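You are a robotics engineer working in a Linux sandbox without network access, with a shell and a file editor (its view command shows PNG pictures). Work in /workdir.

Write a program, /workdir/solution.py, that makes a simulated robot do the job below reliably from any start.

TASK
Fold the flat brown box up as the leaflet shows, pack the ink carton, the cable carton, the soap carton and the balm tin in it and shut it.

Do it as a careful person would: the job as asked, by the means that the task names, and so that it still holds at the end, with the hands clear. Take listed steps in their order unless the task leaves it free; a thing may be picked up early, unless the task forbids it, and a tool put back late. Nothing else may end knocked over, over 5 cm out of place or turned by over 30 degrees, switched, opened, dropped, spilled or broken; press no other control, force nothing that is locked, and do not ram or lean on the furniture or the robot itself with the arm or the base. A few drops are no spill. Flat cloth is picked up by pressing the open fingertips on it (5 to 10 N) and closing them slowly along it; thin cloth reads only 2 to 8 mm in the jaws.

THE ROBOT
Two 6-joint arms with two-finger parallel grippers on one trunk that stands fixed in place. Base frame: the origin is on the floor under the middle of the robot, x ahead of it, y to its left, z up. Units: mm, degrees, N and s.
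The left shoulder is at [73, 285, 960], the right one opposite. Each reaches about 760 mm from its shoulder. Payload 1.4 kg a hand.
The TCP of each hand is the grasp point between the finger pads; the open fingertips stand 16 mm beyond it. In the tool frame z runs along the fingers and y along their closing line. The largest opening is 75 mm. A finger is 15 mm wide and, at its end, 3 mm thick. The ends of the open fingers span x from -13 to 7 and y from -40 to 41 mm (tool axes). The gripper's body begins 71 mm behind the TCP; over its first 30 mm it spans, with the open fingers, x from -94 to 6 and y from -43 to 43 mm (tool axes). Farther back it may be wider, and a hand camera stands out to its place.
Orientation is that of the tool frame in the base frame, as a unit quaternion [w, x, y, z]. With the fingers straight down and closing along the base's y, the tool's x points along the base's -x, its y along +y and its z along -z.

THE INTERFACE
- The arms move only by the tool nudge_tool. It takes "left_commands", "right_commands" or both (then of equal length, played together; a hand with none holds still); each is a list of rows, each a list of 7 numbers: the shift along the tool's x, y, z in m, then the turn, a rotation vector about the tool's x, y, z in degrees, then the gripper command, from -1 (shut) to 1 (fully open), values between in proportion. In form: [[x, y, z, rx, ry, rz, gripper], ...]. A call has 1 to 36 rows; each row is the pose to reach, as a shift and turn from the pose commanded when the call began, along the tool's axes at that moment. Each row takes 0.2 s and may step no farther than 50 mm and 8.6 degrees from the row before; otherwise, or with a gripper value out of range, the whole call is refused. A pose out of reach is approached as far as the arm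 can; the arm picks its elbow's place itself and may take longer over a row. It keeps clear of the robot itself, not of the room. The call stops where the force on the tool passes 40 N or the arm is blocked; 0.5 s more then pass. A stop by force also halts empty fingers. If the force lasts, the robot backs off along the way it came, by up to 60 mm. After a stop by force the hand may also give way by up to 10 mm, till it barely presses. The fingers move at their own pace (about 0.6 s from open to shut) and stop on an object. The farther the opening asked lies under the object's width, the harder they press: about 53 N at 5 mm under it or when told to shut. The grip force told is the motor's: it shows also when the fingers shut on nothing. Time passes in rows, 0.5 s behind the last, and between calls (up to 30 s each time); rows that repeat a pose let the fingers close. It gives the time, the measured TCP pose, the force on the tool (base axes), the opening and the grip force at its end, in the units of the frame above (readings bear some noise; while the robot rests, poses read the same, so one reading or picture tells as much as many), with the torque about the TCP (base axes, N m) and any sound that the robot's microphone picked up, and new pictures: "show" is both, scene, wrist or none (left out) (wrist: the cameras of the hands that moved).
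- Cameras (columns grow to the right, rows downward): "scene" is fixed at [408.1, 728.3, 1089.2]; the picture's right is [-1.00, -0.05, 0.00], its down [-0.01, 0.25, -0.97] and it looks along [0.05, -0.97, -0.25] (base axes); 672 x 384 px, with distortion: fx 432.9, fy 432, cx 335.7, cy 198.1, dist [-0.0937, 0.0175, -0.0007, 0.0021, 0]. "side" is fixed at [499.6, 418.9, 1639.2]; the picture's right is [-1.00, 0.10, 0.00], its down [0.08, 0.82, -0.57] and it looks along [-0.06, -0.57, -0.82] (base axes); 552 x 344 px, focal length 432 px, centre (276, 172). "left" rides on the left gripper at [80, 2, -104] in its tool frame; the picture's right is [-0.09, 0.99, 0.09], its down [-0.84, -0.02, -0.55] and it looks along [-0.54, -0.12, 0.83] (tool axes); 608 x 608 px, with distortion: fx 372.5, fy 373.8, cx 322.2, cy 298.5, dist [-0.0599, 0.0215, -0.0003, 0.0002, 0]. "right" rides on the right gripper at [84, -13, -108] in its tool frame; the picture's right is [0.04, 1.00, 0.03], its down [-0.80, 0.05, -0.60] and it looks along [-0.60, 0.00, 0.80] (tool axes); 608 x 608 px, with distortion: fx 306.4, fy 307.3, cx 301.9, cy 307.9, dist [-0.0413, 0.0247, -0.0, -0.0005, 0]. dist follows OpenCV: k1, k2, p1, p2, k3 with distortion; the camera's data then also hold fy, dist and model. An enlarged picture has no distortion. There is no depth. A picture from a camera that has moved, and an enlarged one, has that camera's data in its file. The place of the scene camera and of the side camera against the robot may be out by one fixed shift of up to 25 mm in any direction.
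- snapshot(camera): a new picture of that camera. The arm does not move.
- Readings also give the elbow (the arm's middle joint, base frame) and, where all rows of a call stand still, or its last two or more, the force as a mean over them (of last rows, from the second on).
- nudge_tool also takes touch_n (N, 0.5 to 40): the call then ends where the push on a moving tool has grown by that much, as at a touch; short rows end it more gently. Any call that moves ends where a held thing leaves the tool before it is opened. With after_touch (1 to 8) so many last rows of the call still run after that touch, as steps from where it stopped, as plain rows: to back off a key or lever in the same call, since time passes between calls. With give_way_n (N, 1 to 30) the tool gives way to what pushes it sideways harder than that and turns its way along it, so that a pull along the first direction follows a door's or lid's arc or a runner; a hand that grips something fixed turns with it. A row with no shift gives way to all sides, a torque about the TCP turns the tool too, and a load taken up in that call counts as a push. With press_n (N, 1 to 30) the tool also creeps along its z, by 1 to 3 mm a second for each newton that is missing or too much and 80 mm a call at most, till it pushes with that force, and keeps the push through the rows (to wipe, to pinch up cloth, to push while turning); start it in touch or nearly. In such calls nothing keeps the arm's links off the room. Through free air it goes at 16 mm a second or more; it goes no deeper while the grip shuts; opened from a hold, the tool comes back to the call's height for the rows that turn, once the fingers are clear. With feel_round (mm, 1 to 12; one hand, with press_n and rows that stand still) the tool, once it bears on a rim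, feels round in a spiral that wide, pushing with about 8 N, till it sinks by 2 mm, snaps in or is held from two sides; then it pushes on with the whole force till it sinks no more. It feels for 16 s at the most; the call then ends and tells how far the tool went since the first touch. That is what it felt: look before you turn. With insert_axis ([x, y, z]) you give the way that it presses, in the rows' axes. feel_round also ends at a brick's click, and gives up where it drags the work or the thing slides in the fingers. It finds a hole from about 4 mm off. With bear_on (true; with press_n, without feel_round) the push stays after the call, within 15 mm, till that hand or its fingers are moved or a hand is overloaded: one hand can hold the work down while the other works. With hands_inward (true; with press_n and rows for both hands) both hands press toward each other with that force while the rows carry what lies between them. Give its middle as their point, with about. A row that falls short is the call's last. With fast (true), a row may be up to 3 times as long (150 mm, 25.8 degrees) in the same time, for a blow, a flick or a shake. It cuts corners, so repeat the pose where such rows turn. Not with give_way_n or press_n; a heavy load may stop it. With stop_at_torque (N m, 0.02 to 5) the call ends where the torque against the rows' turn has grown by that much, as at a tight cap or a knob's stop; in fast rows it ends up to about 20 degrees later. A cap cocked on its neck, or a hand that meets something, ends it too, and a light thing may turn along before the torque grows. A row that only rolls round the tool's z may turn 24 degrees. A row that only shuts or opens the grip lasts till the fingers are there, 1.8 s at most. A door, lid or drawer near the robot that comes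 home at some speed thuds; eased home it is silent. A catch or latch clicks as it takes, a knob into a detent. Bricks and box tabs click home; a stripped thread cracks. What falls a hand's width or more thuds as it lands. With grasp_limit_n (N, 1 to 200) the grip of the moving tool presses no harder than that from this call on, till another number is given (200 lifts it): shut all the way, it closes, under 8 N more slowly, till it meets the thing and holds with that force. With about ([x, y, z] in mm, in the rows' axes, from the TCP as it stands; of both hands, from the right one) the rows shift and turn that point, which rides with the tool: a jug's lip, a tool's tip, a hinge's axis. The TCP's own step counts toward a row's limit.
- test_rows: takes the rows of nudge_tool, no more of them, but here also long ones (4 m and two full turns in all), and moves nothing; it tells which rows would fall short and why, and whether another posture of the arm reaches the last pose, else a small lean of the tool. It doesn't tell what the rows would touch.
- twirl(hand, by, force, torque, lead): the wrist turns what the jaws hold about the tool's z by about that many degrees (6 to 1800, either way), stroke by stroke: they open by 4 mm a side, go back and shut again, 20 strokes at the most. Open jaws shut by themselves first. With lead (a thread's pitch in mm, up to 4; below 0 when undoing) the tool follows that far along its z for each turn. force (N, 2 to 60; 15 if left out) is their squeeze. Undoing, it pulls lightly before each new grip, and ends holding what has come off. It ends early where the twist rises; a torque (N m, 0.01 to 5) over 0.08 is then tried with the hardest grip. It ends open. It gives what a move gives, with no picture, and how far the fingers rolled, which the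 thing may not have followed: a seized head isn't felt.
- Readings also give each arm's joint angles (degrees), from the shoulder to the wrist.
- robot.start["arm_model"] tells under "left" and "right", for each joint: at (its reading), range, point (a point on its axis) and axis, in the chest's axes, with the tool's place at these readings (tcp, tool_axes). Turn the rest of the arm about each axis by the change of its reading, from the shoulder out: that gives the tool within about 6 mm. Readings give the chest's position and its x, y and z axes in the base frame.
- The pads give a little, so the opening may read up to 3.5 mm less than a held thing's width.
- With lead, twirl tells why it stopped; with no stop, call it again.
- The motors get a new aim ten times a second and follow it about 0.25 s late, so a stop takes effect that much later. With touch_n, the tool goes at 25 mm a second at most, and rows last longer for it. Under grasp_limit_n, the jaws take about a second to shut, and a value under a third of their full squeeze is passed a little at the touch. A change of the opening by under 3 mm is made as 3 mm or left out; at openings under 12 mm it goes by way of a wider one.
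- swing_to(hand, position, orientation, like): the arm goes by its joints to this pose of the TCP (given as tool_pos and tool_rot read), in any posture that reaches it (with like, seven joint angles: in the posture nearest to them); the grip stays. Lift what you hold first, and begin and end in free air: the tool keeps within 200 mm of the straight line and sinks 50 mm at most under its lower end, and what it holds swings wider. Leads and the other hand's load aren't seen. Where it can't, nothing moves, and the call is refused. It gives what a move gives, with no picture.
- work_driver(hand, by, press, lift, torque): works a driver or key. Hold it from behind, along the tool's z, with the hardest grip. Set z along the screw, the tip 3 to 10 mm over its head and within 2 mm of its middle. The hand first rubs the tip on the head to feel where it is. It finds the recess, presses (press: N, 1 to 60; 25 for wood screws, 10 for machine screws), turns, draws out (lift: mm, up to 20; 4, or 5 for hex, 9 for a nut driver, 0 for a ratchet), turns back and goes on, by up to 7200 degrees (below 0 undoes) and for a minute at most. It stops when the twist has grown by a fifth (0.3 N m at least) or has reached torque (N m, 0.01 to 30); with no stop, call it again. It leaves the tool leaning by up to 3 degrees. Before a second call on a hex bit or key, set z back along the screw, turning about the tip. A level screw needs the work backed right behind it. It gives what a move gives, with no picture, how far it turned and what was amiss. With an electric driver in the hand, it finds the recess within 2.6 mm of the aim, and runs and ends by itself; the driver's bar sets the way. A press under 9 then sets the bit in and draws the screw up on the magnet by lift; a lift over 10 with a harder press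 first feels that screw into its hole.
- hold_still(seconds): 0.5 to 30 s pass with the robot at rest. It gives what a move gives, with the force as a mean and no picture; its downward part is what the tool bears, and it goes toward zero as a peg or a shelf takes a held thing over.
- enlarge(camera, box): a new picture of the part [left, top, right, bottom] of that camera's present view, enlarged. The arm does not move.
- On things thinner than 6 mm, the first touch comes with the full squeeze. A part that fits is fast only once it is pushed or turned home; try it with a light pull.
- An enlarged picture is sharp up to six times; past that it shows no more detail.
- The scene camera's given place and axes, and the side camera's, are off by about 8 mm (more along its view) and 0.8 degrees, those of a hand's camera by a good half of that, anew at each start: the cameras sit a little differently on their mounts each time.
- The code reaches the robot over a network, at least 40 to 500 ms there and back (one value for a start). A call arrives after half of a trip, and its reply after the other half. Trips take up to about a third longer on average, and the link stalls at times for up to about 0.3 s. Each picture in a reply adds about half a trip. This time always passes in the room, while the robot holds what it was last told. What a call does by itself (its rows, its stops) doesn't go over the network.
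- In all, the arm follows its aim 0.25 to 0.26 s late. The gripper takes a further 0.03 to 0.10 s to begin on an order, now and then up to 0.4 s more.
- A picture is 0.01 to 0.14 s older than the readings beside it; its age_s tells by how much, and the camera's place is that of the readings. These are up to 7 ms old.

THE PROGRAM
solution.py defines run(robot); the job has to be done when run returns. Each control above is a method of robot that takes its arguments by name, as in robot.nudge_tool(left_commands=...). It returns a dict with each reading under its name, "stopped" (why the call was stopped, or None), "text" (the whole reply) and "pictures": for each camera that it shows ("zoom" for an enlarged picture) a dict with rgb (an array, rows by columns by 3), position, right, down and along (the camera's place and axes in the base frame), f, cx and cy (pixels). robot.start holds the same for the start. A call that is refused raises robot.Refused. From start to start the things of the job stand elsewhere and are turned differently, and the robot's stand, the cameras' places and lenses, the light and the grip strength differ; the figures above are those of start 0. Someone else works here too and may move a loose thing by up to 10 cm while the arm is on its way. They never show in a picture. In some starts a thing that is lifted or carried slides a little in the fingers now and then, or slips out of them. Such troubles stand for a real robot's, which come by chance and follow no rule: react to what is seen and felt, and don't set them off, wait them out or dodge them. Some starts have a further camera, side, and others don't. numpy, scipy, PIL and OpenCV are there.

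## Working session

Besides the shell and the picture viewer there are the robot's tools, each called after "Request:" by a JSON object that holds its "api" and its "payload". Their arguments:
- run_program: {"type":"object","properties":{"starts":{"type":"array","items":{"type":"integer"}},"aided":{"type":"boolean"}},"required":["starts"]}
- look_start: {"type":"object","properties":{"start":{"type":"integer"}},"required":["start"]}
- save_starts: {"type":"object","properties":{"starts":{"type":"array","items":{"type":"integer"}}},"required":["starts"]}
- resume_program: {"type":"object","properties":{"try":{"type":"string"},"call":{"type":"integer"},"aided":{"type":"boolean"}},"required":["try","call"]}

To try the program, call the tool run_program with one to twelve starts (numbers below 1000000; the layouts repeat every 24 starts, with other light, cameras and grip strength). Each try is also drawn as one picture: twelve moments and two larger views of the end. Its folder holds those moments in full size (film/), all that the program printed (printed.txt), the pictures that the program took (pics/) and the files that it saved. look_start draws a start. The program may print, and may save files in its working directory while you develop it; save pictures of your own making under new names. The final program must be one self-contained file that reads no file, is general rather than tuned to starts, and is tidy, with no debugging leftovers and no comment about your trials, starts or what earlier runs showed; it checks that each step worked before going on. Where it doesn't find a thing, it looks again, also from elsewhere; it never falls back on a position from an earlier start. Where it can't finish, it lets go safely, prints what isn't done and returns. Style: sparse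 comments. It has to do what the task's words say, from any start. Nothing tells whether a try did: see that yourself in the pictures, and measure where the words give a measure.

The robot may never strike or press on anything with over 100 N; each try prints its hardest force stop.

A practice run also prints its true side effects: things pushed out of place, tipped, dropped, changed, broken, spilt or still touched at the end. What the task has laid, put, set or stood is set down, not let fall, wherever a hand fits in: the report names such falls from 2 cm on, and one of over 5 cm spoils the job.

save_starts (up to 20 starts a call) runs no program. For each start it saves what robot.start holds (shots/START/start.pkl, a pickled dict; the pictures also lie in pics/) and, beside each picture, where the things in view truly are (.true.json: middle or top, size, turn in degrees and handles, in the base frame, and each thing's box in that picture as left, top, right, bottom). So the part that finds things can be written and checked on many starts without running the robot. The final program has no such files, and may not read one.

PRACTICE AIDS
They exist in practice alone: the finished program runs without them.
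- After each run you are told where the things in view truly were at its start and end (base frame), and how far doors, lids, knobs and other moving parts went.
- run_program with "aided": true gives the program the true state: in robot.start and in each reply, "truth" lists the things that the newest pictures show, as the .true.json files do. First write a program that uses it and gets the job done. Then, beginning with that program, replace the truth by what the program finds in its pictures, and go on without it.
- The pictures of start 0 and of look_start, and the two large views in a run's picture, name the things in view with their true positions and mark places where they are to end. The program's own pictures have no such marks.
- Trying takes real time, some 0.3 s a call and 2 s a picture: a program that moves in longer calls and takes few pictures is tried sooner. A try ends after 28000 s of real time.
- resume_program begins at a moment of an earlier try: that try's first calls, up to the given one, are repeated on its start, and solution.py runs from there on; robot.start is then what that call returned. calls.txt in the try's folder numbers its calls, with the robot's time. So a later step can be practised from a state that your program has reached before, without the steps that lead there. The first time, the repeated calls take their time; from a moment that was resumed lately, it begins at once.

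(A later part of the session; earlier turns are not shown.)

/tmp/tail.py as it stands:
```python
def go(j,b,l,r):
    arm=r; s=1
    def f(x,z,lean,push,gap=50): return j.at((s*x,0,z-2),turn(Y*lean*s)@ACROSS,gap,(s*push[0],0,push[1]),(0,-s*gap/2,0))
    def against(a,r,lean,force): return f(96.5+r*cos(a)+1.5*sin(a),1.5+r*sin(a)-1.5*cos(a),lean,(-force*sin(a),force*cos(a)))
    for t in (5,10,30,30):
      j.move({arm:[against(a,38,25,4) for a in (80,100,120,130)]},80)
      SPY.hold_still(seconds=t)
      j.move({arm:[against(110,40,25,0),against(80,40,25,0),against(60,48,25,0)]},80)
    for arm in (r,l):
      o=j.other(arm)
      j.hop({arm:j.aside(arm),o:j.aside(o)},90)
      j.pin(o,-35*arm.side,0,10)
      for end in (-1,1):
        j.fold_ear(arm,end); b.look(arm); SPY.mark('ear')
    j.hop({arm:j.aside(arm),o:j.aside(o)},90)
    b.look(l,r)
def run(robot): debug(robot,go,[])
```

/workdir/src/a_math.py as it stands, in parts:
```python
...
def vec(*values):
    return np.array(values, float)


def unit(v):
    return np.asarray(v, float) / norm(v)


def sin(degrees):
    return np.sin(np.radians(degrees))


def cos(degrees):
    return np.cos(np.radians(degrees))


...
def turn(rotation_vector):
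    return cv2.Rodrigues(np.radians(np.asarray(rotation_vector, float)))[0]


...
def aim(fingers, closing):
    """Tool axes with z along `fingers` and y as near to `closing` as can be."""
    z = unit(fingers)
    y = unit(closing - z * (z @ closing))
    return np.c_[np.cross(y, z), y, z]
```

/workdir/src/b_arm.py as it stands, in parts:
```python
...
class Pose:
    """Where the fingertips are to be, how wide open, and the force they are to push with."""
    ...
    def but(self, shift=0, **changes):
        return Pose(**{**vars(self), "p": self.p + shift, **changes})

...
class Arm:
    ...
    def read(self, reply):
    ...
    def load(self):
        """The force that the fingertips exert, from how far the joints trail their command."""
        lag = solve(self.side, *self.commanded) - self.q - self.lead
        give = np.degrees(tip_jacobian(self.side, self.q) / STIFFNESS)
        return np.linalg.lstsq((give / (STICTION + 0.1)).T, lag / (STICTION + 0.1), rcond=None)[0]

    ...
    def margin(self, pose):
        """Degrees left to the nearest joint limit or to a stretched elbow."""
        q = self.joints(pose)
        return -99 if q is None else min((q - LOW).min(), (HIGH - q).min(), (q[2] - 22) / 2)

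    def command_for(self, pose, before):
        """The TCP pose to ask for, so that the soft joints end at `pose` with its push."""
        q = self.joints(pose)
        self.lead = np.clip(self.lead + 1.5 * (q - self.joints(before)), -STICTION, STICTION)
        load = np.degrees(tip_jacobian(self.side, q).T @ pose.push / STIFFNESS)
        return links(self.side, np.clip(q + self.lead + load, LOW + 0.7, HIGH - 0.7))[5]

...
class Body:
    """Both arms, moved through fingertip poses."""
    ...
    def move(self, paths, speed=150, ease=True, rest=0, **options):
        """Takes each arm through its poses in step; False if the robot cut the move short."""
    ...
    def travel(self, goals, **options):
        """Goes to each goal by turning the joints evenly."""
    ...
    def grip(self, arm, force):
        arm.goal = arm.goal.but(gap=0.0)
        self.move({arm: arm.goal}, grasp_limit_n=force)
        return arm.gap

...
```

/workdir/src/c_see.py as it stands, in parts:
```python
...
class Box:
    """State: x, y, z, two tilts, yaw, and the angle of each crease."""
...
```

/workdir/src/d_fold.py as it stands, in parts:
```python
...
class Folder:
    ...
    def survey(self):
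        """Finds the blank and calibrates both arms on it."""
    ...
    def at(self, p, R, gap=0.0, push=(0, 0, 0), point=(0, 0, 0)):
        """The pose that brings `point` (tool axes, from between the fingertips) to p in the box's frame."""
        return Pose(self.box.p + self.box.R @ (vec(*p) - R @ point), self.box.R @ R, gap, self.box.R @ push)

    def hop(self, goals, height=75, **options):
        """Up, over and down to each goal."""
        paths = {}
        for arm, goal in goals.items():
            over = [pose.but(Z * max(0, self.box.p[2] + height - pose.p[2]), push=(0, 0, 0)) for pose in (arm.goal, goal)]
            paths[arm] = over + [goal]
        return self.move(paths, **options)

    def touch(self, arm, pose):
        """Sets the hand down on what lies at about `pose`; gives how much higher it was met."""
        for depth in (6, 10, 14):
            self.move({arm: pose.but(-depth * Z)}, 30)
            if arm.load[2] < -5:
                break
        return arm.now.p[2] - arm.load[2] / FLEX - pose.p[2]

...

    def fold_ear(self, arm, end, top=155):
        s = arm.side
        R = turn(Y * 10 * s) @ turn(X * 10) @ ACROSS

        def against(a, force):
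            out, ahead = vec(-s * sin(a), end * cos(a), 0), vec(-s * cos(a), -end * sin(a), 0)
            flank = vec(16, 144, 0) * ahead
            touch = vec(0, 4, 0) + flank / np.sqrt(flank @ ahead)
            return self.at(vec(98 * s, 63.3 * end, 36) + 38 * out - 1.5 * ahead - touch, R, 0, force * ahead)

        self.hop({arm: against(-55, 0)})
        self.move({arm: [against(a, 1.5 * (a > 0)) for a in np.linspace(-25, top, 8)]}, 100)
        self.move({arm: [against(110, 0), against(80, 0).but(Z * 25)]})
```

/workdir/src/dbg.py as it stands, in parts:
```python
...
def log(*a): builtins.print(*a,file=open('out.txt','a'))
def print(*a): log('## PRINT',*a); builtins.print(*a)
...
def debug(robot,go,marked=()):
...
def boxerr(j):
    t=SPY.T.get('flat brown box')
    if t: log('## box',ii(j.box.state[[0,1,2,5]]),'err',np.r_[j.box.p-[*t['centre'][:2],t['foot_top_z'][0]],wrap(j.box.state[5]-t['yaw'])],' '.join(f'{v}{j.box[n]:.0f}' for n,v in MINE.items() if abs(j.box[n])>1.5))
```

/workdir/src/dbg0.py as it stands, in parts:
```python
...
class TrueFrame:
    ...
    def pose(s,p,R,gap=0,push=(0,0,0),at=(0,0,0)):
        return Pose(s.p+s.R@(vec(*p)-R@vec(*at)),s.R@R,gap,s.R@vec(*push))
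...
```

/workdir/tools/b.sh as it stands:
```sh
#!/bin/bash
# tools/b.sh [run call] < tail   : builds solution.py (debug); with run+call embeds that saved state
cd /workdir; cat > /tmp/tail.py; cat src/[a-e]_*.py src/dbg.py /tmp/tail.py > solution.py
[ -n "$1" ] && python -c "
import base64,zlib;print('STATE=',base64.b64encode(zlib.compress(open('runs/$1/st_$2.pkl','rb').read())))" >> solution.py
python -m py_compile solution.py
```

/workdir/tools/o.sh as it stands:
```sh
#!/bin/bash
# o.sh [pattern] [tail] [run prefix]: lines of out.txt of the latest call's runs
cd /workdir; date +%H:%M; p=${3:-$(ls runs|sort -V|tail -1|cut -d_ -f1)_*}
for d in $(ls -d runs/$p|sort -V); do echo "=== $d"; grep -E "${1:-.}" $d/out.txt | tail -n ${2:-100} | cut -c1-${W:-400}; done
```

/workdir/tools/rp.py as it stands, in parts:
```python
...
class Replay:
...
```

Request:
{"api": "resume_program", "payload": {"try": "023_start19", "call": 67, "aided": true}}

```text
start 19: the program ran to its end; ended at 268 s after 37 calls; force stops 0; side effects: none; picture: runs/024_start19/film.png
truly, at the start (base frame, mm): flat brown box middle [431.0, 29.0, 742.0], turned -87.0 degrees; ink carton middle [458.0, 304.0, 750.0], turned -101.0 degrees; flat brown box inside top [433.0, 30.0, 744.0], turned -87.0 degrees; cable carton middle [485.0, -168.0, 749.0], turned -94.0 degrees; soap carton middle [331.0, 285.0, 750.0], turned -9.0 degrees; balm tin middle [356.0, -170.0, 750.0], turned -111.0 degrees; flat brown box right front ear middle [345.0, -96.0, 742.0], turned to -0.0 degrees (shut 90.0, open 0.0); flat brown box left front ear middle [333.0, 146.0, 742.0], turned to -0.0 degrees (shut 90.0, open 0.0); flat brown box inner wall middle [283.0, 22.0, 742.0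], turned to -0.0 degrees (shut 90.0, open 0.0); flat brown box wall top middle [311.0, 24.0, 742.0], turned to -0.0 degrees (shut 90.0, open 0.0); flat brown box front wall middle [339.0, 25.0, 742.0], turned to -0.0 degrees (shut 90.0, open 0.0); flat brown box left side middle [425.0, 151.0, 742.0], turned to 0.0 degrees (shut 90.0, open 0.0); flat brown box right side middle [437.0, -92.0, 742.0], turned to 0.0 degrees (shut 90.0, open 0.0); flat brown box left back ear middle [516.0, 155.0, 742.0], turned to 0.0 degrees (shut 90.0, open 0.0); flat brown box right back ear middle [528.0, -87.0, 742.0], turned to 0.0 degrees (shut 90.0, open 0.0); flat brown box back wall middle [523.0, 34.0, 742.0], turned to -0.0 degrees (shut 90.0, open 0.0)
truly, at the end (base frame, mm): flat brown box middle [457.0, 20.0, 743.0], turned -92.0 degrees; ink carton middle [458.0, 304.0, 750.0], turned -101.0 degrees; flat brown box inside top [459.0, 20.0, 744.0], turned -92.0 degrees; cable carton middle [485.0, -168.0, 749.0], turned -94.0 degrees; soap carton middle [331.0, 285.0, 750.0], turned -9.0 degrees; balm tin middle [356.0, -170.0, 750.0], turned -111.0 degrees; flat brown box right side middle [453.0, -81.0, 767.0], turned to 77.9 degrees (shut 90.0, open 0.0); flat brown box left side middle [462.0, 120.0, 767.0], turned to 82.7 degrees (shut 90.0, open 0.0); flat brown box right front ear middle [361.0, -77.0, 767.0], turned to 0.8 degrees (shut 90.0, open 0.0); flat brown box left front ear middle [371.0, 111.0, 769.0], turned to 25.0 degrees (shut 90.0, open 0.0); flat brown box right back ear middle [544.0, -88.0, 766.0], turned to -7.2 degrees (shut 90.0, open 0.0); flat brown box left back ear middle [553.0, 120.0, 767.0], turned to -7.5 degrees (shut 90.0,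 open 0.0); flat brown box front wall middle [366.0, 24.0, 743.0], turned to 0.0 degrees (shut 90.0, open 0.0); flat brown box right lid wing middle [634.0, -98.0, 743.0], turned to 0.0 degrees (shut 90.0, open 0.0); flat brown box wall top middle [337.0, 25.0, 743.0], turned to 0.7 degrees (shut 90.0, open 0.0); flat brown box back wall middle [549.0, 17.0, 743.0], turned to 0.0 degrees (shut 90.0, open 0.0)
truly, parts that move: flat brown box right front ear turns from 90 (shut) to 0 (open) degrees: -0 at the start, -23.1 to 19.6 on the way, 0.8 at the end; flat brown box left front ear turns from 90 (shut) to 0 (open) degrees: -0 at the start, -24.9 to 55.5 on the way, 25 at the end; flat brown box inner wall turns from 90 (shut) to 0 (open) degrees: -0 at the start, -0 to 0.2 on the way, 0.2 at the end; flat brown box wall top turns from 90 (shut) to 0 (open) degrees: -0 at the start, -0 to 1.1 on the way, 0.7 at the end; flat brown box front wall turns from 90 (shut) to 0 (open) degrees: -0 at the start, -0 to 0.5 on the way, 0 at the end; flat brown box left side turns from 90 (shut) to 0 (open) degrees: 0 at the start, 0 to 146.2 on the way, 82.7 at the end; flat brown box right side turns from 90 (shut) to 0 (open) degrees: 0 at the start, 0 to 145.6 on the way, 77.9 at the end; flat brown box left back ear turns from 90 (shut) to 0 (open) degrees: 0 at the start, -24.8 to 0 on the way, -7.5 at the end
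```

```bash
cd /workdir && tools/o.sh
```

```text
09:02
=== runs/024_start19
68  R 47,1,41 d -4,1,0 f 0,0,0 g50 | 431,27,742,-87,0 SL82 SR136 eFL-11 eFR-11 eBL-11 eBR-11
70  R 98,-2,50 d -1,-2,-1 f 0,0,0 g50 | 431,27,742,-87,0 SL82 SR78 eFL-11 eFR-11 eBL-11 eBR-11
71  R 48,0,40 d -2,0,0 f 0,0,1 g50 | 431,27,742,-87,0 SL82 SR134 eFL-11 eFR-11 eBL-11 eBR-11
73  R 100,-2,49 d 1,-2,-2 f -1,0,0 g50 | 431,27,742,-87,0 SL82 SR78 eFL-11 eFR-11 eBL-11 eBR-11
74  R 48,1,40 d -3,1,0 f -1,0,-1 g50 | 431,27,742,-87,0 SL82 SR135 eFL-11 eFR-11 eBL-11 eBR-11
76  R 99,-3,49 d 0,-3,-2 f 1,0,2 g50 | 431,27,742,-87,0 SL82 SR78 eFL-11 eFR-11 eBL-11 eBR-11
77  R 47,2,40 d -3,2,0 f -1,0,-1 g50 | 431,27,742,-87,0 SL82 SR135 eFL-11 eFR-11 eBL-11 eBR-11
79  R 99,-3,50 d -1,-3,-1 f 1,1,3 g50 | 431,27,742,-87,0 SL82 SR78 eFL-11 eFR-11 eBL-11 eBR-11
80 hop L -189,-2,90 d 1,-2,0 f -1,1,2 g0 R 189,-3,89 d -1,-3,-1 f 1,0,3 g0 | 431,29,743,-87,0 SL82 SR78 eFL-11 eFR-11 eBL-11 eBR-11
81 pin/hop L -36,-1,11 d -1,-1,-1 f -2,0,4 g0 | 431,29,743,-87,0 SL82 SR78 eFL-11 eFR-11 eBL-11 eBR-11
82 pin L -37,-2,1 d -2,-2,-2 f -1,0,-7 g0 | 431,29,742,-87,0 SL82 SR78 eFL-11 eFR-11 eBL-11 eBR-11
83 fold_ear/hop R 131,-77,35 d 0,-1,-1 f 1,0,3 g0 | 431,29,742,-87,0 SL82 SR78 eFL-11 eFR-11 eBL-11 eBR-11
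84 fold_ear R 95,-65,33 d 16,-21,-3 f -1,3,3 g0 | 447,33,742,-83,0 SL82 SR95 eFL-11 eFR20 eBL-11 eBR-11
85 fold_ear R 65,-87,59 d 3,0,-2 f 0,0,2 g0 | 447,33,742,-83,0 SL82 SR78 eFL-11 eFR3 eBL-11 eBR-11
## 86 235s ear | 447,33,742,-83,0 SL82 SR78 eFL-11 eFR3 eBL-11 eBR-11
87 fold_ear/hop R 131,67,36 d 0,-1,0 f 0,0,0 g0 | 447,33,742,-83,0 SL82 SR78 eFL-11 eFR3 eBL-11 eBR-11
88 fold_ear R 88,30,33 d 10,-5,-3 f -1,0,0 g0 | 446,33,742,-83,0 SL82 SR104 eFL-11 eBL-11 eBR-7
89 fold_ear R 63,80,62 d 2,1,1 f 0,0,1 g0 | 447,33,742,-83,0 SL82 SR78 eFL-11 eBL-11 eBR-7
## 90 242s ear | 447,33,742,-83,0 SL82 SR78 eFL-11 eBL-11 eBR-7
91 hop L -190,-1,89 d 0,-1,-1 f 0,0,1 g0 R 189,0,89 d -1,0,-1 f 1,0,3 g0 | 446,34,743,-83,0 SL82 SR78 eFL-11 eBL-11 eBR-7
92 pin/hop R 35,-1,11 d 0,-1,-1 f 1,0,2 g0 | 446,34,743,-83,0 SL82 SR78 eFL-11 eBL-11 eBR-7
93 pin R 38,-3,1 d 3,-3,-2 f 1,0,-8 g0 | 446,34,742,-83,0 SL82 SR78 eFL-11 eBL-11 eBR-7
94 fold_ear/hop L -132,-77,34 d -1,-1,-2 f -1,0,7 g0 | 446,34,742,-83,0 SL82 SR78 eFL-11 eBL-11 eBR-7
95 fold_ear L -82,-58,36 d -4,-15,0 f -1,3,-1 g0 | 455,31,742,-87,0 SL92 SR78 eFL56 eBL-11 eBR-7
96 fold_ear L -64,-88,60 d -3,-1,-1 f -1,0,6 g0 | 455,31,742,-87,0 SL83 SR78 eFL25 eBL-11 eBR-7
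## 97 257s ear | 455,31,742,-87,0 SL83 SR78 eFL25 eBL-11 eBR-7
98 fold_ear/hop L -129,67,35 d 1,-1,-1 f -1,0,3 g0 | 455,31,742,-87,0 SL83 SR78 eFL25 eBL-11 eBR-7
99 fold_ear L -90,32,33 d -12,-3,-3 f 1,0,1 g0 | 446,24,742,-85,0 SL94 SR78 eFL25 eBL-8 eBR-7
100 fold_ear L -67,79,60 d -6,0,-1 f 1,0,2 g0 | 458,20,742,-92,0 SL83 SR78 eFL25 eBL-8 eBR-7
## 101 264s ear | 458,20,742,-92,0 SL83 SR78 eFL25 eBL-8 eBR-7
102 hop L -189,-2,89 d 1,-2,-1 f 0,1,0 g0 R 190,-1,90 d 0,-1,0 f -1,0,-2 g0 | 457,20,743,-92,0 SL83 SR78 eFL25 eBL-8 eBR-7
## 104 268s end | 457,20,743,-92,0 SL83 SR78 eFL25 eBL-8 eBR-7
```

```bash
cd /workdir
python - <<'E'
s=open('src/d_fold.py').read()
s=s[:s.index("    def fold_ear(")]
s+='''    def ear_pose(self, s, end, angle, gap=0.0, ahead=0.0, z=30):
        out, back = (vec(-s * sin(a), end * cos(a), 0) for a in (angle, angle + ahead))
        return self.at(vec(96.5 * s, 63.3 * end, z) + 33 * out, np.c_[-back, np.cross(Z, back), -Z], gap, point=(-8, 0, 0))

    def fold_ear(self, arm, end, top=155):
        s, ahead = arm.side, 35
        first = self.ear_pose(s, end, -20, 55, ahead + 20)
        self.hop({arm: first})
        self.move({arm: self.ear_pose(s, end, ahead, 8)}, 60)
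        self.body.grip(arm, 25)
        self.move({arm: [self.ear_pose(s, end, a) for a in np.linspace(ahead, top, 9)]}, rest=15)
        self.move({arm: [self.ear_pose(s, end, a) for a in np.linspace(top, 90, 5)]})
        self.move({arm: [self.ear_pose(s, end, 90, 25), self.ear_pose(s, end, 90, 25, z=70)]}, 80, grasp_limit_n=200)
'''
open('src/d_fold.py','w').write(s)
E
cat > /tmp/k.py <<'E'
import sys; sys.path.insert(0,'tools')
from rp import *
def mk(cx,cy,yaw,z=741):
    R=Replay.__new__(Replay); R.start=pickle.load(open('shots/19/start.pkl','rb')); b=Body(R); j=Folder(b); j.box=Box((cx,cy,z,0,0,yaw)); return j,b,b.left,b.right
E
cp /tmp/k.py tools/k.py; cat > /tmp/a.py <<'E'
import sys; sys.path.insert(0,'tools')
from k import *
for c in ((431,29,-87),(370,0,-90),(330,0,-90),(290,0,-90)):
  j,b,l,r=mk(*c)
  for arm in (r,):
    for end in (-1,1):
      print(c,end,[round(arm.margin(j.ear_pose(arm.side,end,a))) for a in (0,20,35,60,90,120,140,150,160)],round(arm.margin(j.ear_pose(arm.side,end,-20,55,55,75))))
E
python /tmp/a.py; python - <<'E'
import json
for i in range(20):
    T={t['name']:t for t in json.load(open(f'/workdir/shots/{i}/pics/000_scene.true.json'))} if isinstance(json.load(open(f'/workdir/shots/{i}/pics/000_scene.true.json')),list) else None
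    b=T['flat brown box']; print(i,[round(x) for x in b['centre']],round(b['yaw']),end=' | ')
E
```

```text
(431, 29, -87) -1 [-22, 0, 16, 38, 32, 28, 27, 27, 27] 13
(431, 29, -87) 1 [-99, -99, -99, -99, -3, 17, 11, 0, -11] -99
(370, 0, -90) -1 [-13, 9, 25, 47, 43, 40, 39, 39, 40] 22
(370, 0, -90) 1 [20, 18, 18, 20, 26, 32, 16, 5, -6] 18
(330, 0, -90) -1 [-6, 16, 31, 50, 46, 44, 44, 44, 45] 29
(330, 0, -90) 1 [28, 27, 26, 28, 32, 38, 19, 9, -2] 27
(290, 0, -90) -1 [2, 24, 39, 48, 49, 48, 48, 48, 49] 36
(290, 0, -90) 1 [35, 33, 33, 34, 37, 42, 24, 14, 3] 34Traceback (most recent call last):
  File "<stdin>", line 4, in <module>
TypeError: 'NoneType' object is not subscriptable
```

```bash
cd /workdir && python - <<'E'
s=open('src/b_arm.py').read()
s=s.replace('''    def command_for(''','''    def stretch(self, pose, rise=0):
        """`pose`, with the fingers pointed away from the shoulder as far as it takes to get there."""
        across = unit(np.cross(pose.p - (60, -300 * self.side, 0), Z))
        tilted = [pose.but(R=turn(across * pitch) @ pose.R) for pitch in range(0, 56, 5)]
        return max(tilted, key=lambda p: min(6, self.margin(p), self.margin(p.but(rise * Z))))

    def command_for(''')
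open('src/b_arm.py','w').write(s)
E
tools/b.sh <<'E'
def go(j,b,l,r):
    t=time.process_time(); j.survey(); log('## cpu',time.process_time()-t,len(j.rounds[0])); boxerr(j)
    b.travel({a:a.stretch(Pose(j.box.p+(-30,-200*a.side,110),turn(X*15*a.side)@aim(-Z,Y))) for a in b.arms})
    for a in b.arms:
        home=a.goal; dz=[]
        for R in (aim(-Z,Y),turn(X*25*a.side)@aim(-Z,Y)):
            p=a.stretch(Pose(j.box.p+(-30,-40*a.side,3),R),100)
            j.hop({a:p.but(10*Z)},30); dz+=[j.touch(a,p),p.R[2,0]*6]
        j.hop({a:home},100)
        log('##',a.offsets,a.base,a.mount,np.array(dz))
def run(robot): debug(robot,go,['survey'])
E
```

```text
(no output)
```

Request:
{"api": "run_program", "payload": {"starts": [0,1,2,3,4,5,6,7,8,9,10,11], "aided": true}}

```text
start 0: the program ran to its end; ended at 64 s after 38 calls; force stops 0; side effects: none; picture: runs/025_start0/film.png
truly, at the start (base frame, mm): flat brown box middle [513.0, -147.0, 742.0], turned 78.0 degrees; ink carton middle [355.0, 115.0, 749.0], turned 169.0 degrees; flat brown box inside top [511.0, -147.0, 744.0], turned 78.0 degrees; cable carton middle [472.0, 96.0, 749.0], turned 160.0 degrees; soap carton middle [449.0, -369.0, 750.0], turned 72.0 degrees; balm tin middle [535.0, -343.0, 750.0], turned -176.0 degrees; flat brown box right lid wing middle [360.0, 0.0, 742.0], turned to 0.0 degrees (shut 90.0, open 0.0); flat brown box lid flap middle [259.0, -91.0, 742.0], turned to -0.0 degrees (shut 90.0, open 0.0); flat brown box lid middle [339.0, -109.0, 742.0], turned to 0.1 degrees (shut 90.0, open 0.0); flat brown box right back ear middle [450.0, -9.0, 742.0], turned to -0.0 degrees (shut 90.0, open 0.0); flat brown box back wall middle [423.0, -128.0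, 742.0], turned to -0.1 degrees (shut 90.0, open 0.0); flat brown box left lid wing middle [312.0, -216.0, 742.0], turned to 0.0 degrees (shut 90.0, open 0.0); flat brown box right side middle [539.0, -29.0, 742.0], turned to -0.0 degrees (shut 90.0, open 0.0); flat brown box left back ear middle [397.0, -246.0, 742.0], turned to -0.0 degrees (shut 90.0, open 0.0); flat brown box left side middle [486.0, -266.0, 742.0], turned to -0.0 degrees (shut 90.0, open 0.0); flat brown box right front ear middle [629.0, -49.0, 742.0], turned to -0.0 degrees (shut 90.0, open 0.0)
truly, at the end (base frame, mm): flat brown box middle [518.0, -156.0, 742.0], turned 77.0 degrees; ink carton middle [355.0, 115.0, 749.0], turned 169.0 degrees; flat brown box inside top [516.0, -156.0, 744.0], turned 77.0 degrees; cable carton middle [472.0, 96.0, 749.0], turned 160.0 degrees; soap carton middle [449.0, -369.0, 750.0], turned 72.0 degrees; balm tin middle [535.0, -343.0, 750.0], turned -176.0 degrees; flat brown box left side middle [491.0, -275.0, 742.0], turned to 0.0 degrees (shut 90.0, open 0.0); flat brown box right back ear middle [456.0, -18.0, 742.0], turned to 0.0 degrees (shut 90.0, open 0.0); flat brown box left front ear middle [581.0, -295.0, 742.0], turned to 0.0 degrees (shut 90.0, open 0.0); flat brown box right side middle [545.0, -38.0, 742.0], turned to 0.0 degrees (shut 90.0, open 0.0); flat brown box left back ear middle [402.0, -255.0, 742.0], turned to 0.0 degrees (shut 90.0, open 0.0); flat brown box right lid wing middle [366.0, -8.0, 742.0], turned to 0.0 degrees (shut 90.0, open 0.0); flat brown box right front ear middle [635.0, -58.0, 742.0], turned to 0.0 degrees (shut 90.0, open 0.0); flat brown box back wall middle [428.0, -136.0, 742.0], turned to 0.0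 degrees (shut 90.0, open 0.0); flat brown box left lid wing middle [317.0, -224.0, 742.0], turned to 0.0 degrees (shut 90.0, open 0.0); flat brown box front wall middle [607.0, -177.0, 742.0], turned to 0.0 degrees (shut 90.0, open 0.0)
truly, parts that move: flat brown box right lid wing turns from 90 (shut) to 0 (open) degrees: 0 at the start, 0 to 0 on the way, 0 at the end; flat brown box lid flap turns from 90 (shut) to 0 (open) degrees: -0 at the start, -0 to -0 on the way, -0 at the end; flat brown box lid turns from 90 (shut) to 0 (open) degrees: 0.1 at the start, -0 to 0.1 on the way, -0 at the end; flat brown box right back ear turns from 90 (shut) to 0 (open) degrees: -0 at the start, -0 to -0 on the way, 0 at the end; flat brown box back wall turns from 90 (shut) to 0 (open) degrees: -0.1 at the start, -0.1 to 0 on the way, 0 at the end; flat brown box left lid wing turns from 90 (shut) to 0 (open) degrees: 0 at the start, 0 to 0 on the way, 0 at the end; flat brown box right side turns from 90 (shut) to 0 (open) degrees: -0 at the start, -0 to -0 on the way, 0 at the end; flat brown box left back ear turns from 90 (shut) to 0 (open) degrees: -0 at the start, -0 to -0 on the way, 0 at the end

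start 1: the program ran to its end; ended at 61 s after 35 calls; force stops 0; side effects: none; picture: runs/025_start1/film.png
truly, at the start (base frame, mm): flat brown box middle [408.0, -52.0, 742.0], turned -101.0 degrees; ink carton middle [316.0, 234.0, 749.0], turned 39.0 degrees; flat brown box inside top [410.0, -52.0, 743.0], turned -101.0 degrees; cable carton middle [437.0, 270.0, 749.0], turned 11.0 degrees; soap carton middle [528.0, -237.0, 750.0], turned 112.0 degrees; balm tin middle [626.0, -198.0, 752.0], turned -93.0 degrees; flat brown box left front ear middle [340.0, 85.0, 742.0], turned to -0.0 degrees (shut 90.0, open 0.0); flat brown box left side middle [431.0, 68.0, 742.0], turned to -0.0 degrees (shut 90.0, open 0.0); flat brown box wall top middle [290.0, -29.0, 742.0], turned to 0.0 degrees (shut 90.0, open 0.0); flat brown box inner wall middle [263.0, -24.0, 742.0], turned to 0.0 degrees (shut 90.0, open 0.0); flat brown box front wall middle [318.0, -35.0, 742.0], turned to 0.0 degrees (shut 90.0, open 0.0); flat brown box left back ear middle [521.0, 51.0, 742.0], turned to 0.0 degrees (shut 90.0, open 0.0); flat brown box back wall middle [499.0, -69.0, 742.0], turned to -0.0 degrees (shut 90.0, open 0.0); flat brown box right front ear middle [295.0, -154.0, 742.0], turned to 0.0 degrees (shut 90.0, open 0.0); hub cover middle [544.0, 310.0, 754.0], turned 148.0 degrees; flat brown box right side middle [386.0, -171.0, 742.0], turned to 0.0 degrees (shut 90.0, open 0.0)
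truly, at the end (base frame, mm): flat brown box middle [408.0, -52.0, 742.0], turned -101.0 degrees; ink carton middle [316.0, 234.0, 749.0], turned 39.0 degrees; flat brown box inside top [410.0, -52.0, 743.0], turned -101.0 degrees; cable carton middle [437.0, 270.0, 749.0], turned 11.0 degrees; soap carton middle [528.0, -237.0, 750.0], turned 112.0 degrees; balm tin middle [626.0, -198.0, 752.0], turned -93.0 degrees; flat brown box left front ear middle [340.0, 85.0, 742.0], turned to 0.0 degrees (shut 90.0, open 0.0); flat brown box right side middle [386.0, -171.0, 742.0], turned to 0.0 degrees (shut 90.0, open 0.0); flat brown box left side middle [431.0, 68.0, 742.0], turned to 0.0 degrees (shut 90.0, open 0.0); flat brown box right back ear middle [476.0, -188.0, 742.0], turned to 0.0 degrees (shut 90.0, open 0.0); flat brown box right front ear middle [295.0, -154.0, 742.0], turned to 0.0 degrees (shut 90.0, open 0.0); flat brown box left back ear middle [521.0, 51.0, 742.0], turned to 0.0 degrees (shut 90.0, open 0.0); flat brown box front wall middle [318.0, -35.0, 742.0], turned to 0.0 degrees (shut 90.0, open 0.0); flat brown box right lid wing middle [566.0, -194.0, 742.0], turned to -0.0 degrees (shut 90.0, open 0.0); flat brown box wall top middle [290.0, -29.0, 742.0], turned to -0.0 degrees (shut 90.0, open 0.0); flat brown box inner wall middle [263.0, -24.0, 742.0], turned to -0.0 degrees (shut 90.0, open 0.0)
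truly, parts that move: flat brown box left front ear turns from 90 (shut) to 0 (open) degrees: -0 at the start, -0 to -0 on the way, 0 at the end; flat brown box left side turns from 90 (shut) to 0 (open) degrees: -0 at the start, -0 to -0 on the way, 0 at the end; flat brown box wall top turns from 90 (shut) to 0 (open) degrees: 0 at the start, 0 to 0 on the way, -0 at the end; flat brown box inner wall turns from 90 (shut) to 0 (open) degrees: 0 at the start, 0 to 0 on the way, -0 at the end; flat brown box front wall turns from 90 (shut) to 0 (open) degrees: 0 at the start, 0 to 0 on the way, 0 at the end; flat brown box left back ear turns from 90 (shut) to 0 (open) degrees: 0 at the start, 0 to 0 on the way, 0 at the end; flat brown box back wall turns from 90 (shut) to 0 (open) degrees: -0 at the start, -0 to -0 on the way, 0 at the end; flat brown box right front ear turns from 90 (shut) to 0 (open) degrees: 0 at the start, 0 to 0 on the way, 0 at the end

start 2: the program ran to its end; ended at 70 s after 37 calls; force stops 0; side effects: none; picture: runs/025_start2/film.png
truly, at the start (base frame, mm): flat brown box middle [474.0, -48.0, 746.0], turned -90.0 degrees; ink carton middle [371.0, -267.0, 753.0], turned 23.0 degrees; flat brown box inside top [476.0, -48.0, 747.0], turned -90.0 degrees; cable carton middle [565.0, 179.0, 753.0], turned 54.0 degrees; soap carton middle [465.0, 219.0, 753.0], turned -168.0 degrees; balm tin middle [464.0, -268.0, 753.0], turned -96.0 degrees; flat brown box left front ear middle [382.0, 74.0, 746.0], turned to -0.0 degrees (shut 90.0, open 0.0); flat brown box inner wall middle [326.0, -47.0, 746.0], turned to -0.0 degrees (shut 90.0, open 0.0); flat brown box wall top middle [354.0, -47.0, 746.0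], turned to -0.0 degrees (shut 90.0, open 0.0); flat brown box front wall middle [382.0, -47.0, 746.0], turned to -0.0 degrees (shut 90.0, open 0.0); flat brown box left side middle [475.0, 74.0, 746.0], turned to 0.0 degrees (shut 90.0, open 0.0); flat brown box right front ear middle [381.0, -169.0, 746.0], turned to -0.0 degrees (shut 90.0, open 0.0); flat brown box right side middle [473.0, -170.0, 746.0], turned to 0.0 degrees (shut 90.0, open 0.0); flat brown box left back ear middle [566.0, 73.0, 746.0], turned to 0.0 degrees (shut 90.0, open 0.0); flat brown box back wall middle [566.0, -49.0, 746.0], turned to -0.0 degrees (shut 90.0, open 0.0); flat brown box right back ear middle [564.0, -170.0, 746.0], turned to 0.0 degrees (shut 90.0, open 0.0)
truly, at the end (base frame, mm): flat brown box middle [474.0, -48.0, 746.0], turned -90.0 degrees; ink carton middle [371.0, -267.0, 753.0], turned 23.0 degrees; flat brown box inside top [476.0, -48.0, 747.0], turned -90.0 degrees; cable carton middle [565.0, 179.0, 753.0], turned 54.0 degrees; soap carton middle [465.0, 219.0, 753.0], turned -168.0 degrees; balm tin middle [464.0, -268.0, 753.0], turned -96.0 degrees; flat brown box right side middle [473.0, -170.0, 746.0], turned to 0.0 degrees (shut 90.0, open 0.0); flat brown box left side middle [475.0, 74.0, 746.0], turned to 0.0 degrees (shut 90.0, open 0.0); flat brown box left front ear middle [382.0, 74.0, 746.0], turned to 0.0 degrees (shut 90.0, open 0.0); flat brown box right front ear middle [381.0, -169.0, 746.0], turned to 0.0 degrees (shut 90.0, open 0.0); flat brown box right back ear middle [564.0, -170.0, 746.0], turned to 0.0 degrees (shut 90.0, open 0.0); flat brown box left back ear middle [566.0, 73.0, 746.0], turned to 0.0 degrees (shut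 90.0, open 0.0); flat brown box front wall middle [382.0, -47.0, 746.0], turned to 0.0 degrees (shut 90.0, open 0.0); flat brown box wall top middle [354.0, -47.0, 746.0], turned to -0.0 degrees (shut 90.0, open 0.0); flat brown box right lid wing middle [654.0, -160.0, 746.0], turned to 0.0 degrees (shut 90.0, open 0.0); flat brown box inner wall middle [326.0, -47.0, 746.0], turned to -0.0 degrees (shut 90.0, open 0.0)
truly, parts that move: flat brown box left front ear turns from 90 (shut) to 0 (open) degrees: -0 at the start, -0 to -0 on the way, 0 at the end; flat brown box inner wall turns from 90 (shut) to 0 (open) degrees: -0 at the start, -0 to -0 on the way, -0 at the end; flat brown box wall top turns from 90 (shut) to 0 (open) degrees: -0 at the start, -0 to -0 on the way, -0 at the end; flat brown box front wall turns from 90 (shut) to 0 (open) degrees: -0 at the start, -0 to -0 on the way, 0 at the end; flat brown box left side turns from 90 (shut) to 0 (open) degrees: 0 at the start, 0 to 0 on the way, 0 at the end; flat brown box right front ear turns from 90 (shut) to 0 (open) degrees: -0 at the start, -0 to -0 on the way, 0 at the end; flat brown box right side turns from 90 (shut) to 0 (open) degrees: 0 at the start, 0 to 0 on the way, 0 at the end; flat brown box left back ear turns from 90 (shut) to 0 (open) degrees: 0 at the start, 0 to 0 on the way, 0 at the end

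start 3: the program ran to its end; ended at 66 s after 38 calls; force stops 0; side effects: none; picture: runs/025_start3/film.png
truly, at the start (base frame, mm): flat brown box middle [428.0, 166.0, 740.0], turned -70.0 degrees; ink carton middle [312.0, 352.0, 747.0], turned 75.0 degrees; flat brown box inside top [429.0, 167.0, 741.0], turned -70.0 degrees; cable carton middle [536.0, 362.0, 749.0], turned -78.0 degrees; soap carton middle [400.0, -81.0, 747.0], turned -45.0 degrees; balm tin middle [511.0, -34.0, 747.0], turned -42.0 degrees; flat brown box left front ear middle [300.0, 249.0, 740.0], turned to -0.0 degrees (shut 90.0, open 0.0); flat brown box left side middle [386.0, 281.0, 740.0], turned to -0.0 degrees (shut 90.0, open 0.0); flat brown box front wall middle [342.0, 135.0, 740.0], turned to -0.0 degrees (shut 90.0, open 0.0); flat brown box wall top middle [315.0, 125.0, 740.0], turned to 0.0 degrees (shut 90.0, open 0.0); flat brown box inner wall middle [289.0, 116.0, 740.0], turned to 0.0 degrees (shut 90.0, open 0.0); flat brown box left back ear middle [472.0, 312.0, 740.0], turned to 0.0 degrees (shut 90.0, open 0.0); flat brown box back wall middle [514.0, 197.0, 740.0], turned to -0.0 degrees (shut 90.0, open 0.0); flat brown box right front ear middle [382.0, 20.0, 740.0], turned to -0.0 degrees (shut 90.0, open 0.0); flat brown box right side middle [469.0, 52.0, 740.0], turned to 0.0 degrees (shut 90.0, open 0.0); flat brown box left lid wing middle [561.0, 332.0, 740.0], turned to -0.0 degrees (shut 90.0, open 0.0)
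truly, at the end (base frame, mm): flat brown box middle [428.0, 166.0, 740.0], turned -70.0 degrees; ink carton middle [312.0, 352.0, 747.0], turned 75.0 degrees; flat brown box inside top [429.0, 167.0, 741.0], turned -70.0 degrees; cable carton middle [536.0, 362.0, 749.0], turned -78.0 degrees; soap carton middle [400.0, -81.0, 747.0], turned -45.0 degrees; balm tin middle [511.0, -34.0, 747.0], turned -42.0 degrees; flat brown box right front ear middle [382.0, 21.0, 740.0], turned to 0.0 degrees (shut 90.0, open 0.0); flat brown box left side middle [386.0, 281.0, 740.0], turned to 0.0 degrees (shut 90.0, open 0.0); flat brown box left back ear middle [472.0, 312.0, 740.0], turned to 0.0 degrees (shut 90.0, open 0.0); flat brown box right side middle [469.0, 52.0, 740.0], turned to 0.0 degrees (shut 90.0, open 0.0); flat brown box left front ear middle [300.0, 249.0, 740.0], turned to 0.0 degrees (shut 90.0, open 0.0); flat brown box left lid wing middle [561.0, 332.0, 740.0], turned to 0.0 degrees (shut 90.0, open 0.0); flat brown box front wall middle [342.0, 135.0, 740.0], turned to 0.0 degrees (shut 90.0, open 0.0); flat brown box wall top middle [315.0, 126.0, 740.0], turned to -0.0 degrees (shut 90.0, open 0.0); flat brown box inner wall middle [289.0, 116.0, 740.0], turned to -0.0 degrees (shut 90.0, open 0.0); flat brown box right back ear middle [555.0, 83.0, 740.0], turned to 0.0 degrees (shut 90.0, open 0.0)
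truly, parts that move: flat brown box left front ear turns from 90 (shut) to 0 (open) degrees: -0 at the start, -0 to -0 on the way, 0 at the end; flat brown box left side turns from 90 (shut) to 0 (open) degrees: -0 at the start, -0 to -0 on the way, 0 at the end; flat brown box front wall turns from 90 (shut) to 0 (open) degrees: -0 at the start, -0 to -0 on the way, 0 at the end; flat brown box wall top turns from 90 (shut) to 0 (open) degrees: 0 at the start, 0 to 0 on the way, -0 at the end; flat brown box inner wall turns from 90 (shut) to 0 (open) degrees: 0 at the start, 0 to 0 on the way, -0 at the end; flat brown box left back ear turns from 90 (shut) to 0 (open) degrees: 0 at the start, 0 to 0 on the way, 0 at the end; flat brown box back wall turns from 90 (shut) to 0 (open) degrees: -0 at the start, -0 to -0 on the way, 0 at the end; flat brown box right front ear turns from 90 (shut) to 0 (open) degrees: -0 at the start, -0 to -0 on the way, 0 at the end

start 4: the program ran to its end; ended at 70 s after 36 calls; force stops 0; side effects: none; picture: runs/025_start4/film.png
truly, at the start (base frame, mm): flat brown box middle [400.0, -104.0, 739.0], turned -119.0 degrees; ink carton middle [253.0, 73.0, 746.0], turned -98.0 degrees; flat brown box inside top [401.0, -105.0, 740.0], turned -119.0 degrees; cable carton middle [379.0, 120.0, 746.0], turned -172.0 degrees; soap carton middle [372.0, -306.0, 746.0], turned -115.0 degrees; balm tin middle [516.0, -313.0, 749.0], turned 123.0 degrees; flat brown box inner wall middle [270.0, -32.0, 739.0], turned to 0.0 degrees (shut 90.0, open 0.0); flat brown box wall top middle [295.0, -46.0, 739.0], turned to 0.0 degrees (shut 90.0, open 0.0); flat brown box left front ear middle [377.0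, 47.0, 739.0], turned to -0.0 degrees (shut 90.0, open 0.0); flat brown box front wall middle [319.0, -59.0, 739.0], turned to 0.0 degrees (shut 90.0, open 0.0); flat brown box right front ear middle [260.0, -166.0, 739.0], turned to -0.0 degrees (shut 90.0, open 0.0); flat brown box right side middle [341.0, -210.0, 739.0], turned to -0.0 degrees (shut 90.0, open 0.0); flat brown box left side middle [458.0, 3.0, 739.0], turned to 0.0 degrees (shut 90.0, open 0.0); flat brown box right back ear middle [421.0, -254.0, 739.0], turned to 0.0 degrees (shut 90.0, open 0.0); flat brown box back wall middle [480.0, -148.0, 739.0], turned to 0.0 degrees (shut 90.0, open 0.0); flat brown box left back ear middle [538.0, -41.0, 739.0], turned to 0.0 degrees (shut 90.0, open 0.0)
truly, at the end (base frame, mm): flat brown box middle [400.0, -104.0, 739.0], turned -119.0 degrees; ink carton middle [253.0, 73.0, 746.0], turned -98.0 degrees; flat brown box inside top [401.0, -104.0, 740.0], turned -119.0 degrees; cable carton middle [379.0, 120.0, 746.0], turned -172.0 degrees; soap carton middle [372.0, -306.0, 746.0], turned -115.0 degrees; balm tin middle [516.0, -313.0, 749.0], turned 123.0 degrees; flat brown box left front ear middle [377.0, 47.0, 739.0], turned to 0.0 degrees (shut 90.0, open 0.0); flat brown box right back ear middle [421.0, -254.0, 739.0], turned to 0.0 degrees (shut 90.0, open 0.0); flat brown box right side middle [341.0, -210.0, 739.0], turned to 0.0 degrees (shut 90.0, open 0.0); flat brown box right lid wing middle [505.0, -288.0, 739.0], turned to -0.0 degrees (shut 90.0, open 0.0); flat brown box left side middle [458.0, 3.0, 739.0], turned to 0.0 degrees (shut 90.0, open 0.0); flat brown box wall top middle [295.0, -46.0, 739.0], turned to -0.0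 degrees (shut 90.0, open 0.0); flat brown box inner wall middle [270.0, -32.0, 739.0], turned to -0.0 degrees (shut 90.0, open 0.0); flat brown box front wall middle [319.0, -59.0, 739.0], turned to 0.0 degrees (shut 90.0, open 0.0); flat brown box right front ear middle [260.0, -166.0, 739.0], turned to 0.0 degrees (shut 90.0, open 0.0); flat brown box back wall middle [480.0, -148.0, 739.0], turned to 0.0 degrees (shut 90.0, open 0.0)
truly, parts that move: flat brown box inner wall turns from 90 (shut) to 0 (open) degrees: 0 at the start, 0 to 0 on the way, -0 at the end; flat brown box wall top turns from 90 (shut) to 0 (open) degrees: 0 at the start, 0 to 0 on the way, -0 at the end; flat brown box left front ear turns from 90 (shut) to 0 (open) degrees: -0 at the start, -0 to -0 on the way, 0 at the end; flat brown box front wall turns from 90 (shut) to 0 (open) degrees: 0 at the start, 0 to 0 on the way, 0 at the end; flat brown box right front ear turns from 90 (shut) to 0 (open) degrees: -0 at the start, -0 to -0 on the way, 0 at the end; flat brown box right side turns from 90 (shut) to 0 (open) degrees: -0 at the start, -0 to -0 on the way, 0 at the end; flat brown box left side turns from 90 (shut) to 0 (open) degrees: 0 at the start, 0 to 0 on the way, 0 at the end; flat brown box right back ear turns from 90 (shut) to 0 (open) degrees: 0 at the start, 0 to 0 on the way, 0 at the end

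start 5: the program ran to its end; ended at 68 s after 37 calls; force stops 0; side effects: none; picture: runs/025_start5/film.png
truly, at the start (base frame, mm): flat brown box middle [379.0, -51.0, 746.0], turned -128.0 degrees; ink carton middle [263.0, 143.0, 753.0], turned 43.0 degrees; flat brown box inside top [381.0, -52.0, 747.0], turned -128.0 degrees; cable carton middle [367.0, 119.0, 756.0], turned 63.0 degrees; soap carton middle [306.0, -299.0, 753.0], turned -161.0 degrees; balm tin middle [418.0, -337.0, 753.0], turned -82.0 degrees; flat brown box wall top middle [284.0, 23.0, 746.0], turned to -0.0 degrees (shut 90.0, open 0.0); flat brown box inner wall middle [262.0, 40.0, 746.0], turned to -0.0 degrees (shut 90.0, open 0.0); flat brown box front wall middle [307.0, 5.0, 746.0], turned to -0.0 degrees (shut 90.0, open 0.0); flat brown box right back ear middle [378.0, -203.0, 746.0], turned to 0.0 degrees (shut 90.0, open 0.0); flat brown box right side middle [305.0, -147.0, 746.0], turned to 0.0 degrees (shut 90.0, open 0.0); flat brown box left front ear middle [380.0, 102.0, 746.0], turned to -0.0 degrees (shut 90.0, open 0.0); flat brown box right front ear middle [232.0, -91.0, 746.0], turned to -0.0 degrees (shut 90.0, open 0.0); flat brown box right lid wing middle [455.0, -249.0, 746.0], turned to 0.0 degrees (shut 90.0, open 0.0); flat brown box left side middle [454.0, 46.0, 746.0], turned to -0.0 degrees (shut 90.0, open 0.0); flat brown box back wall middle [452.0, -107.0, 746.0], turned to -0.0 degrees (shut 90.0, open 0.0)
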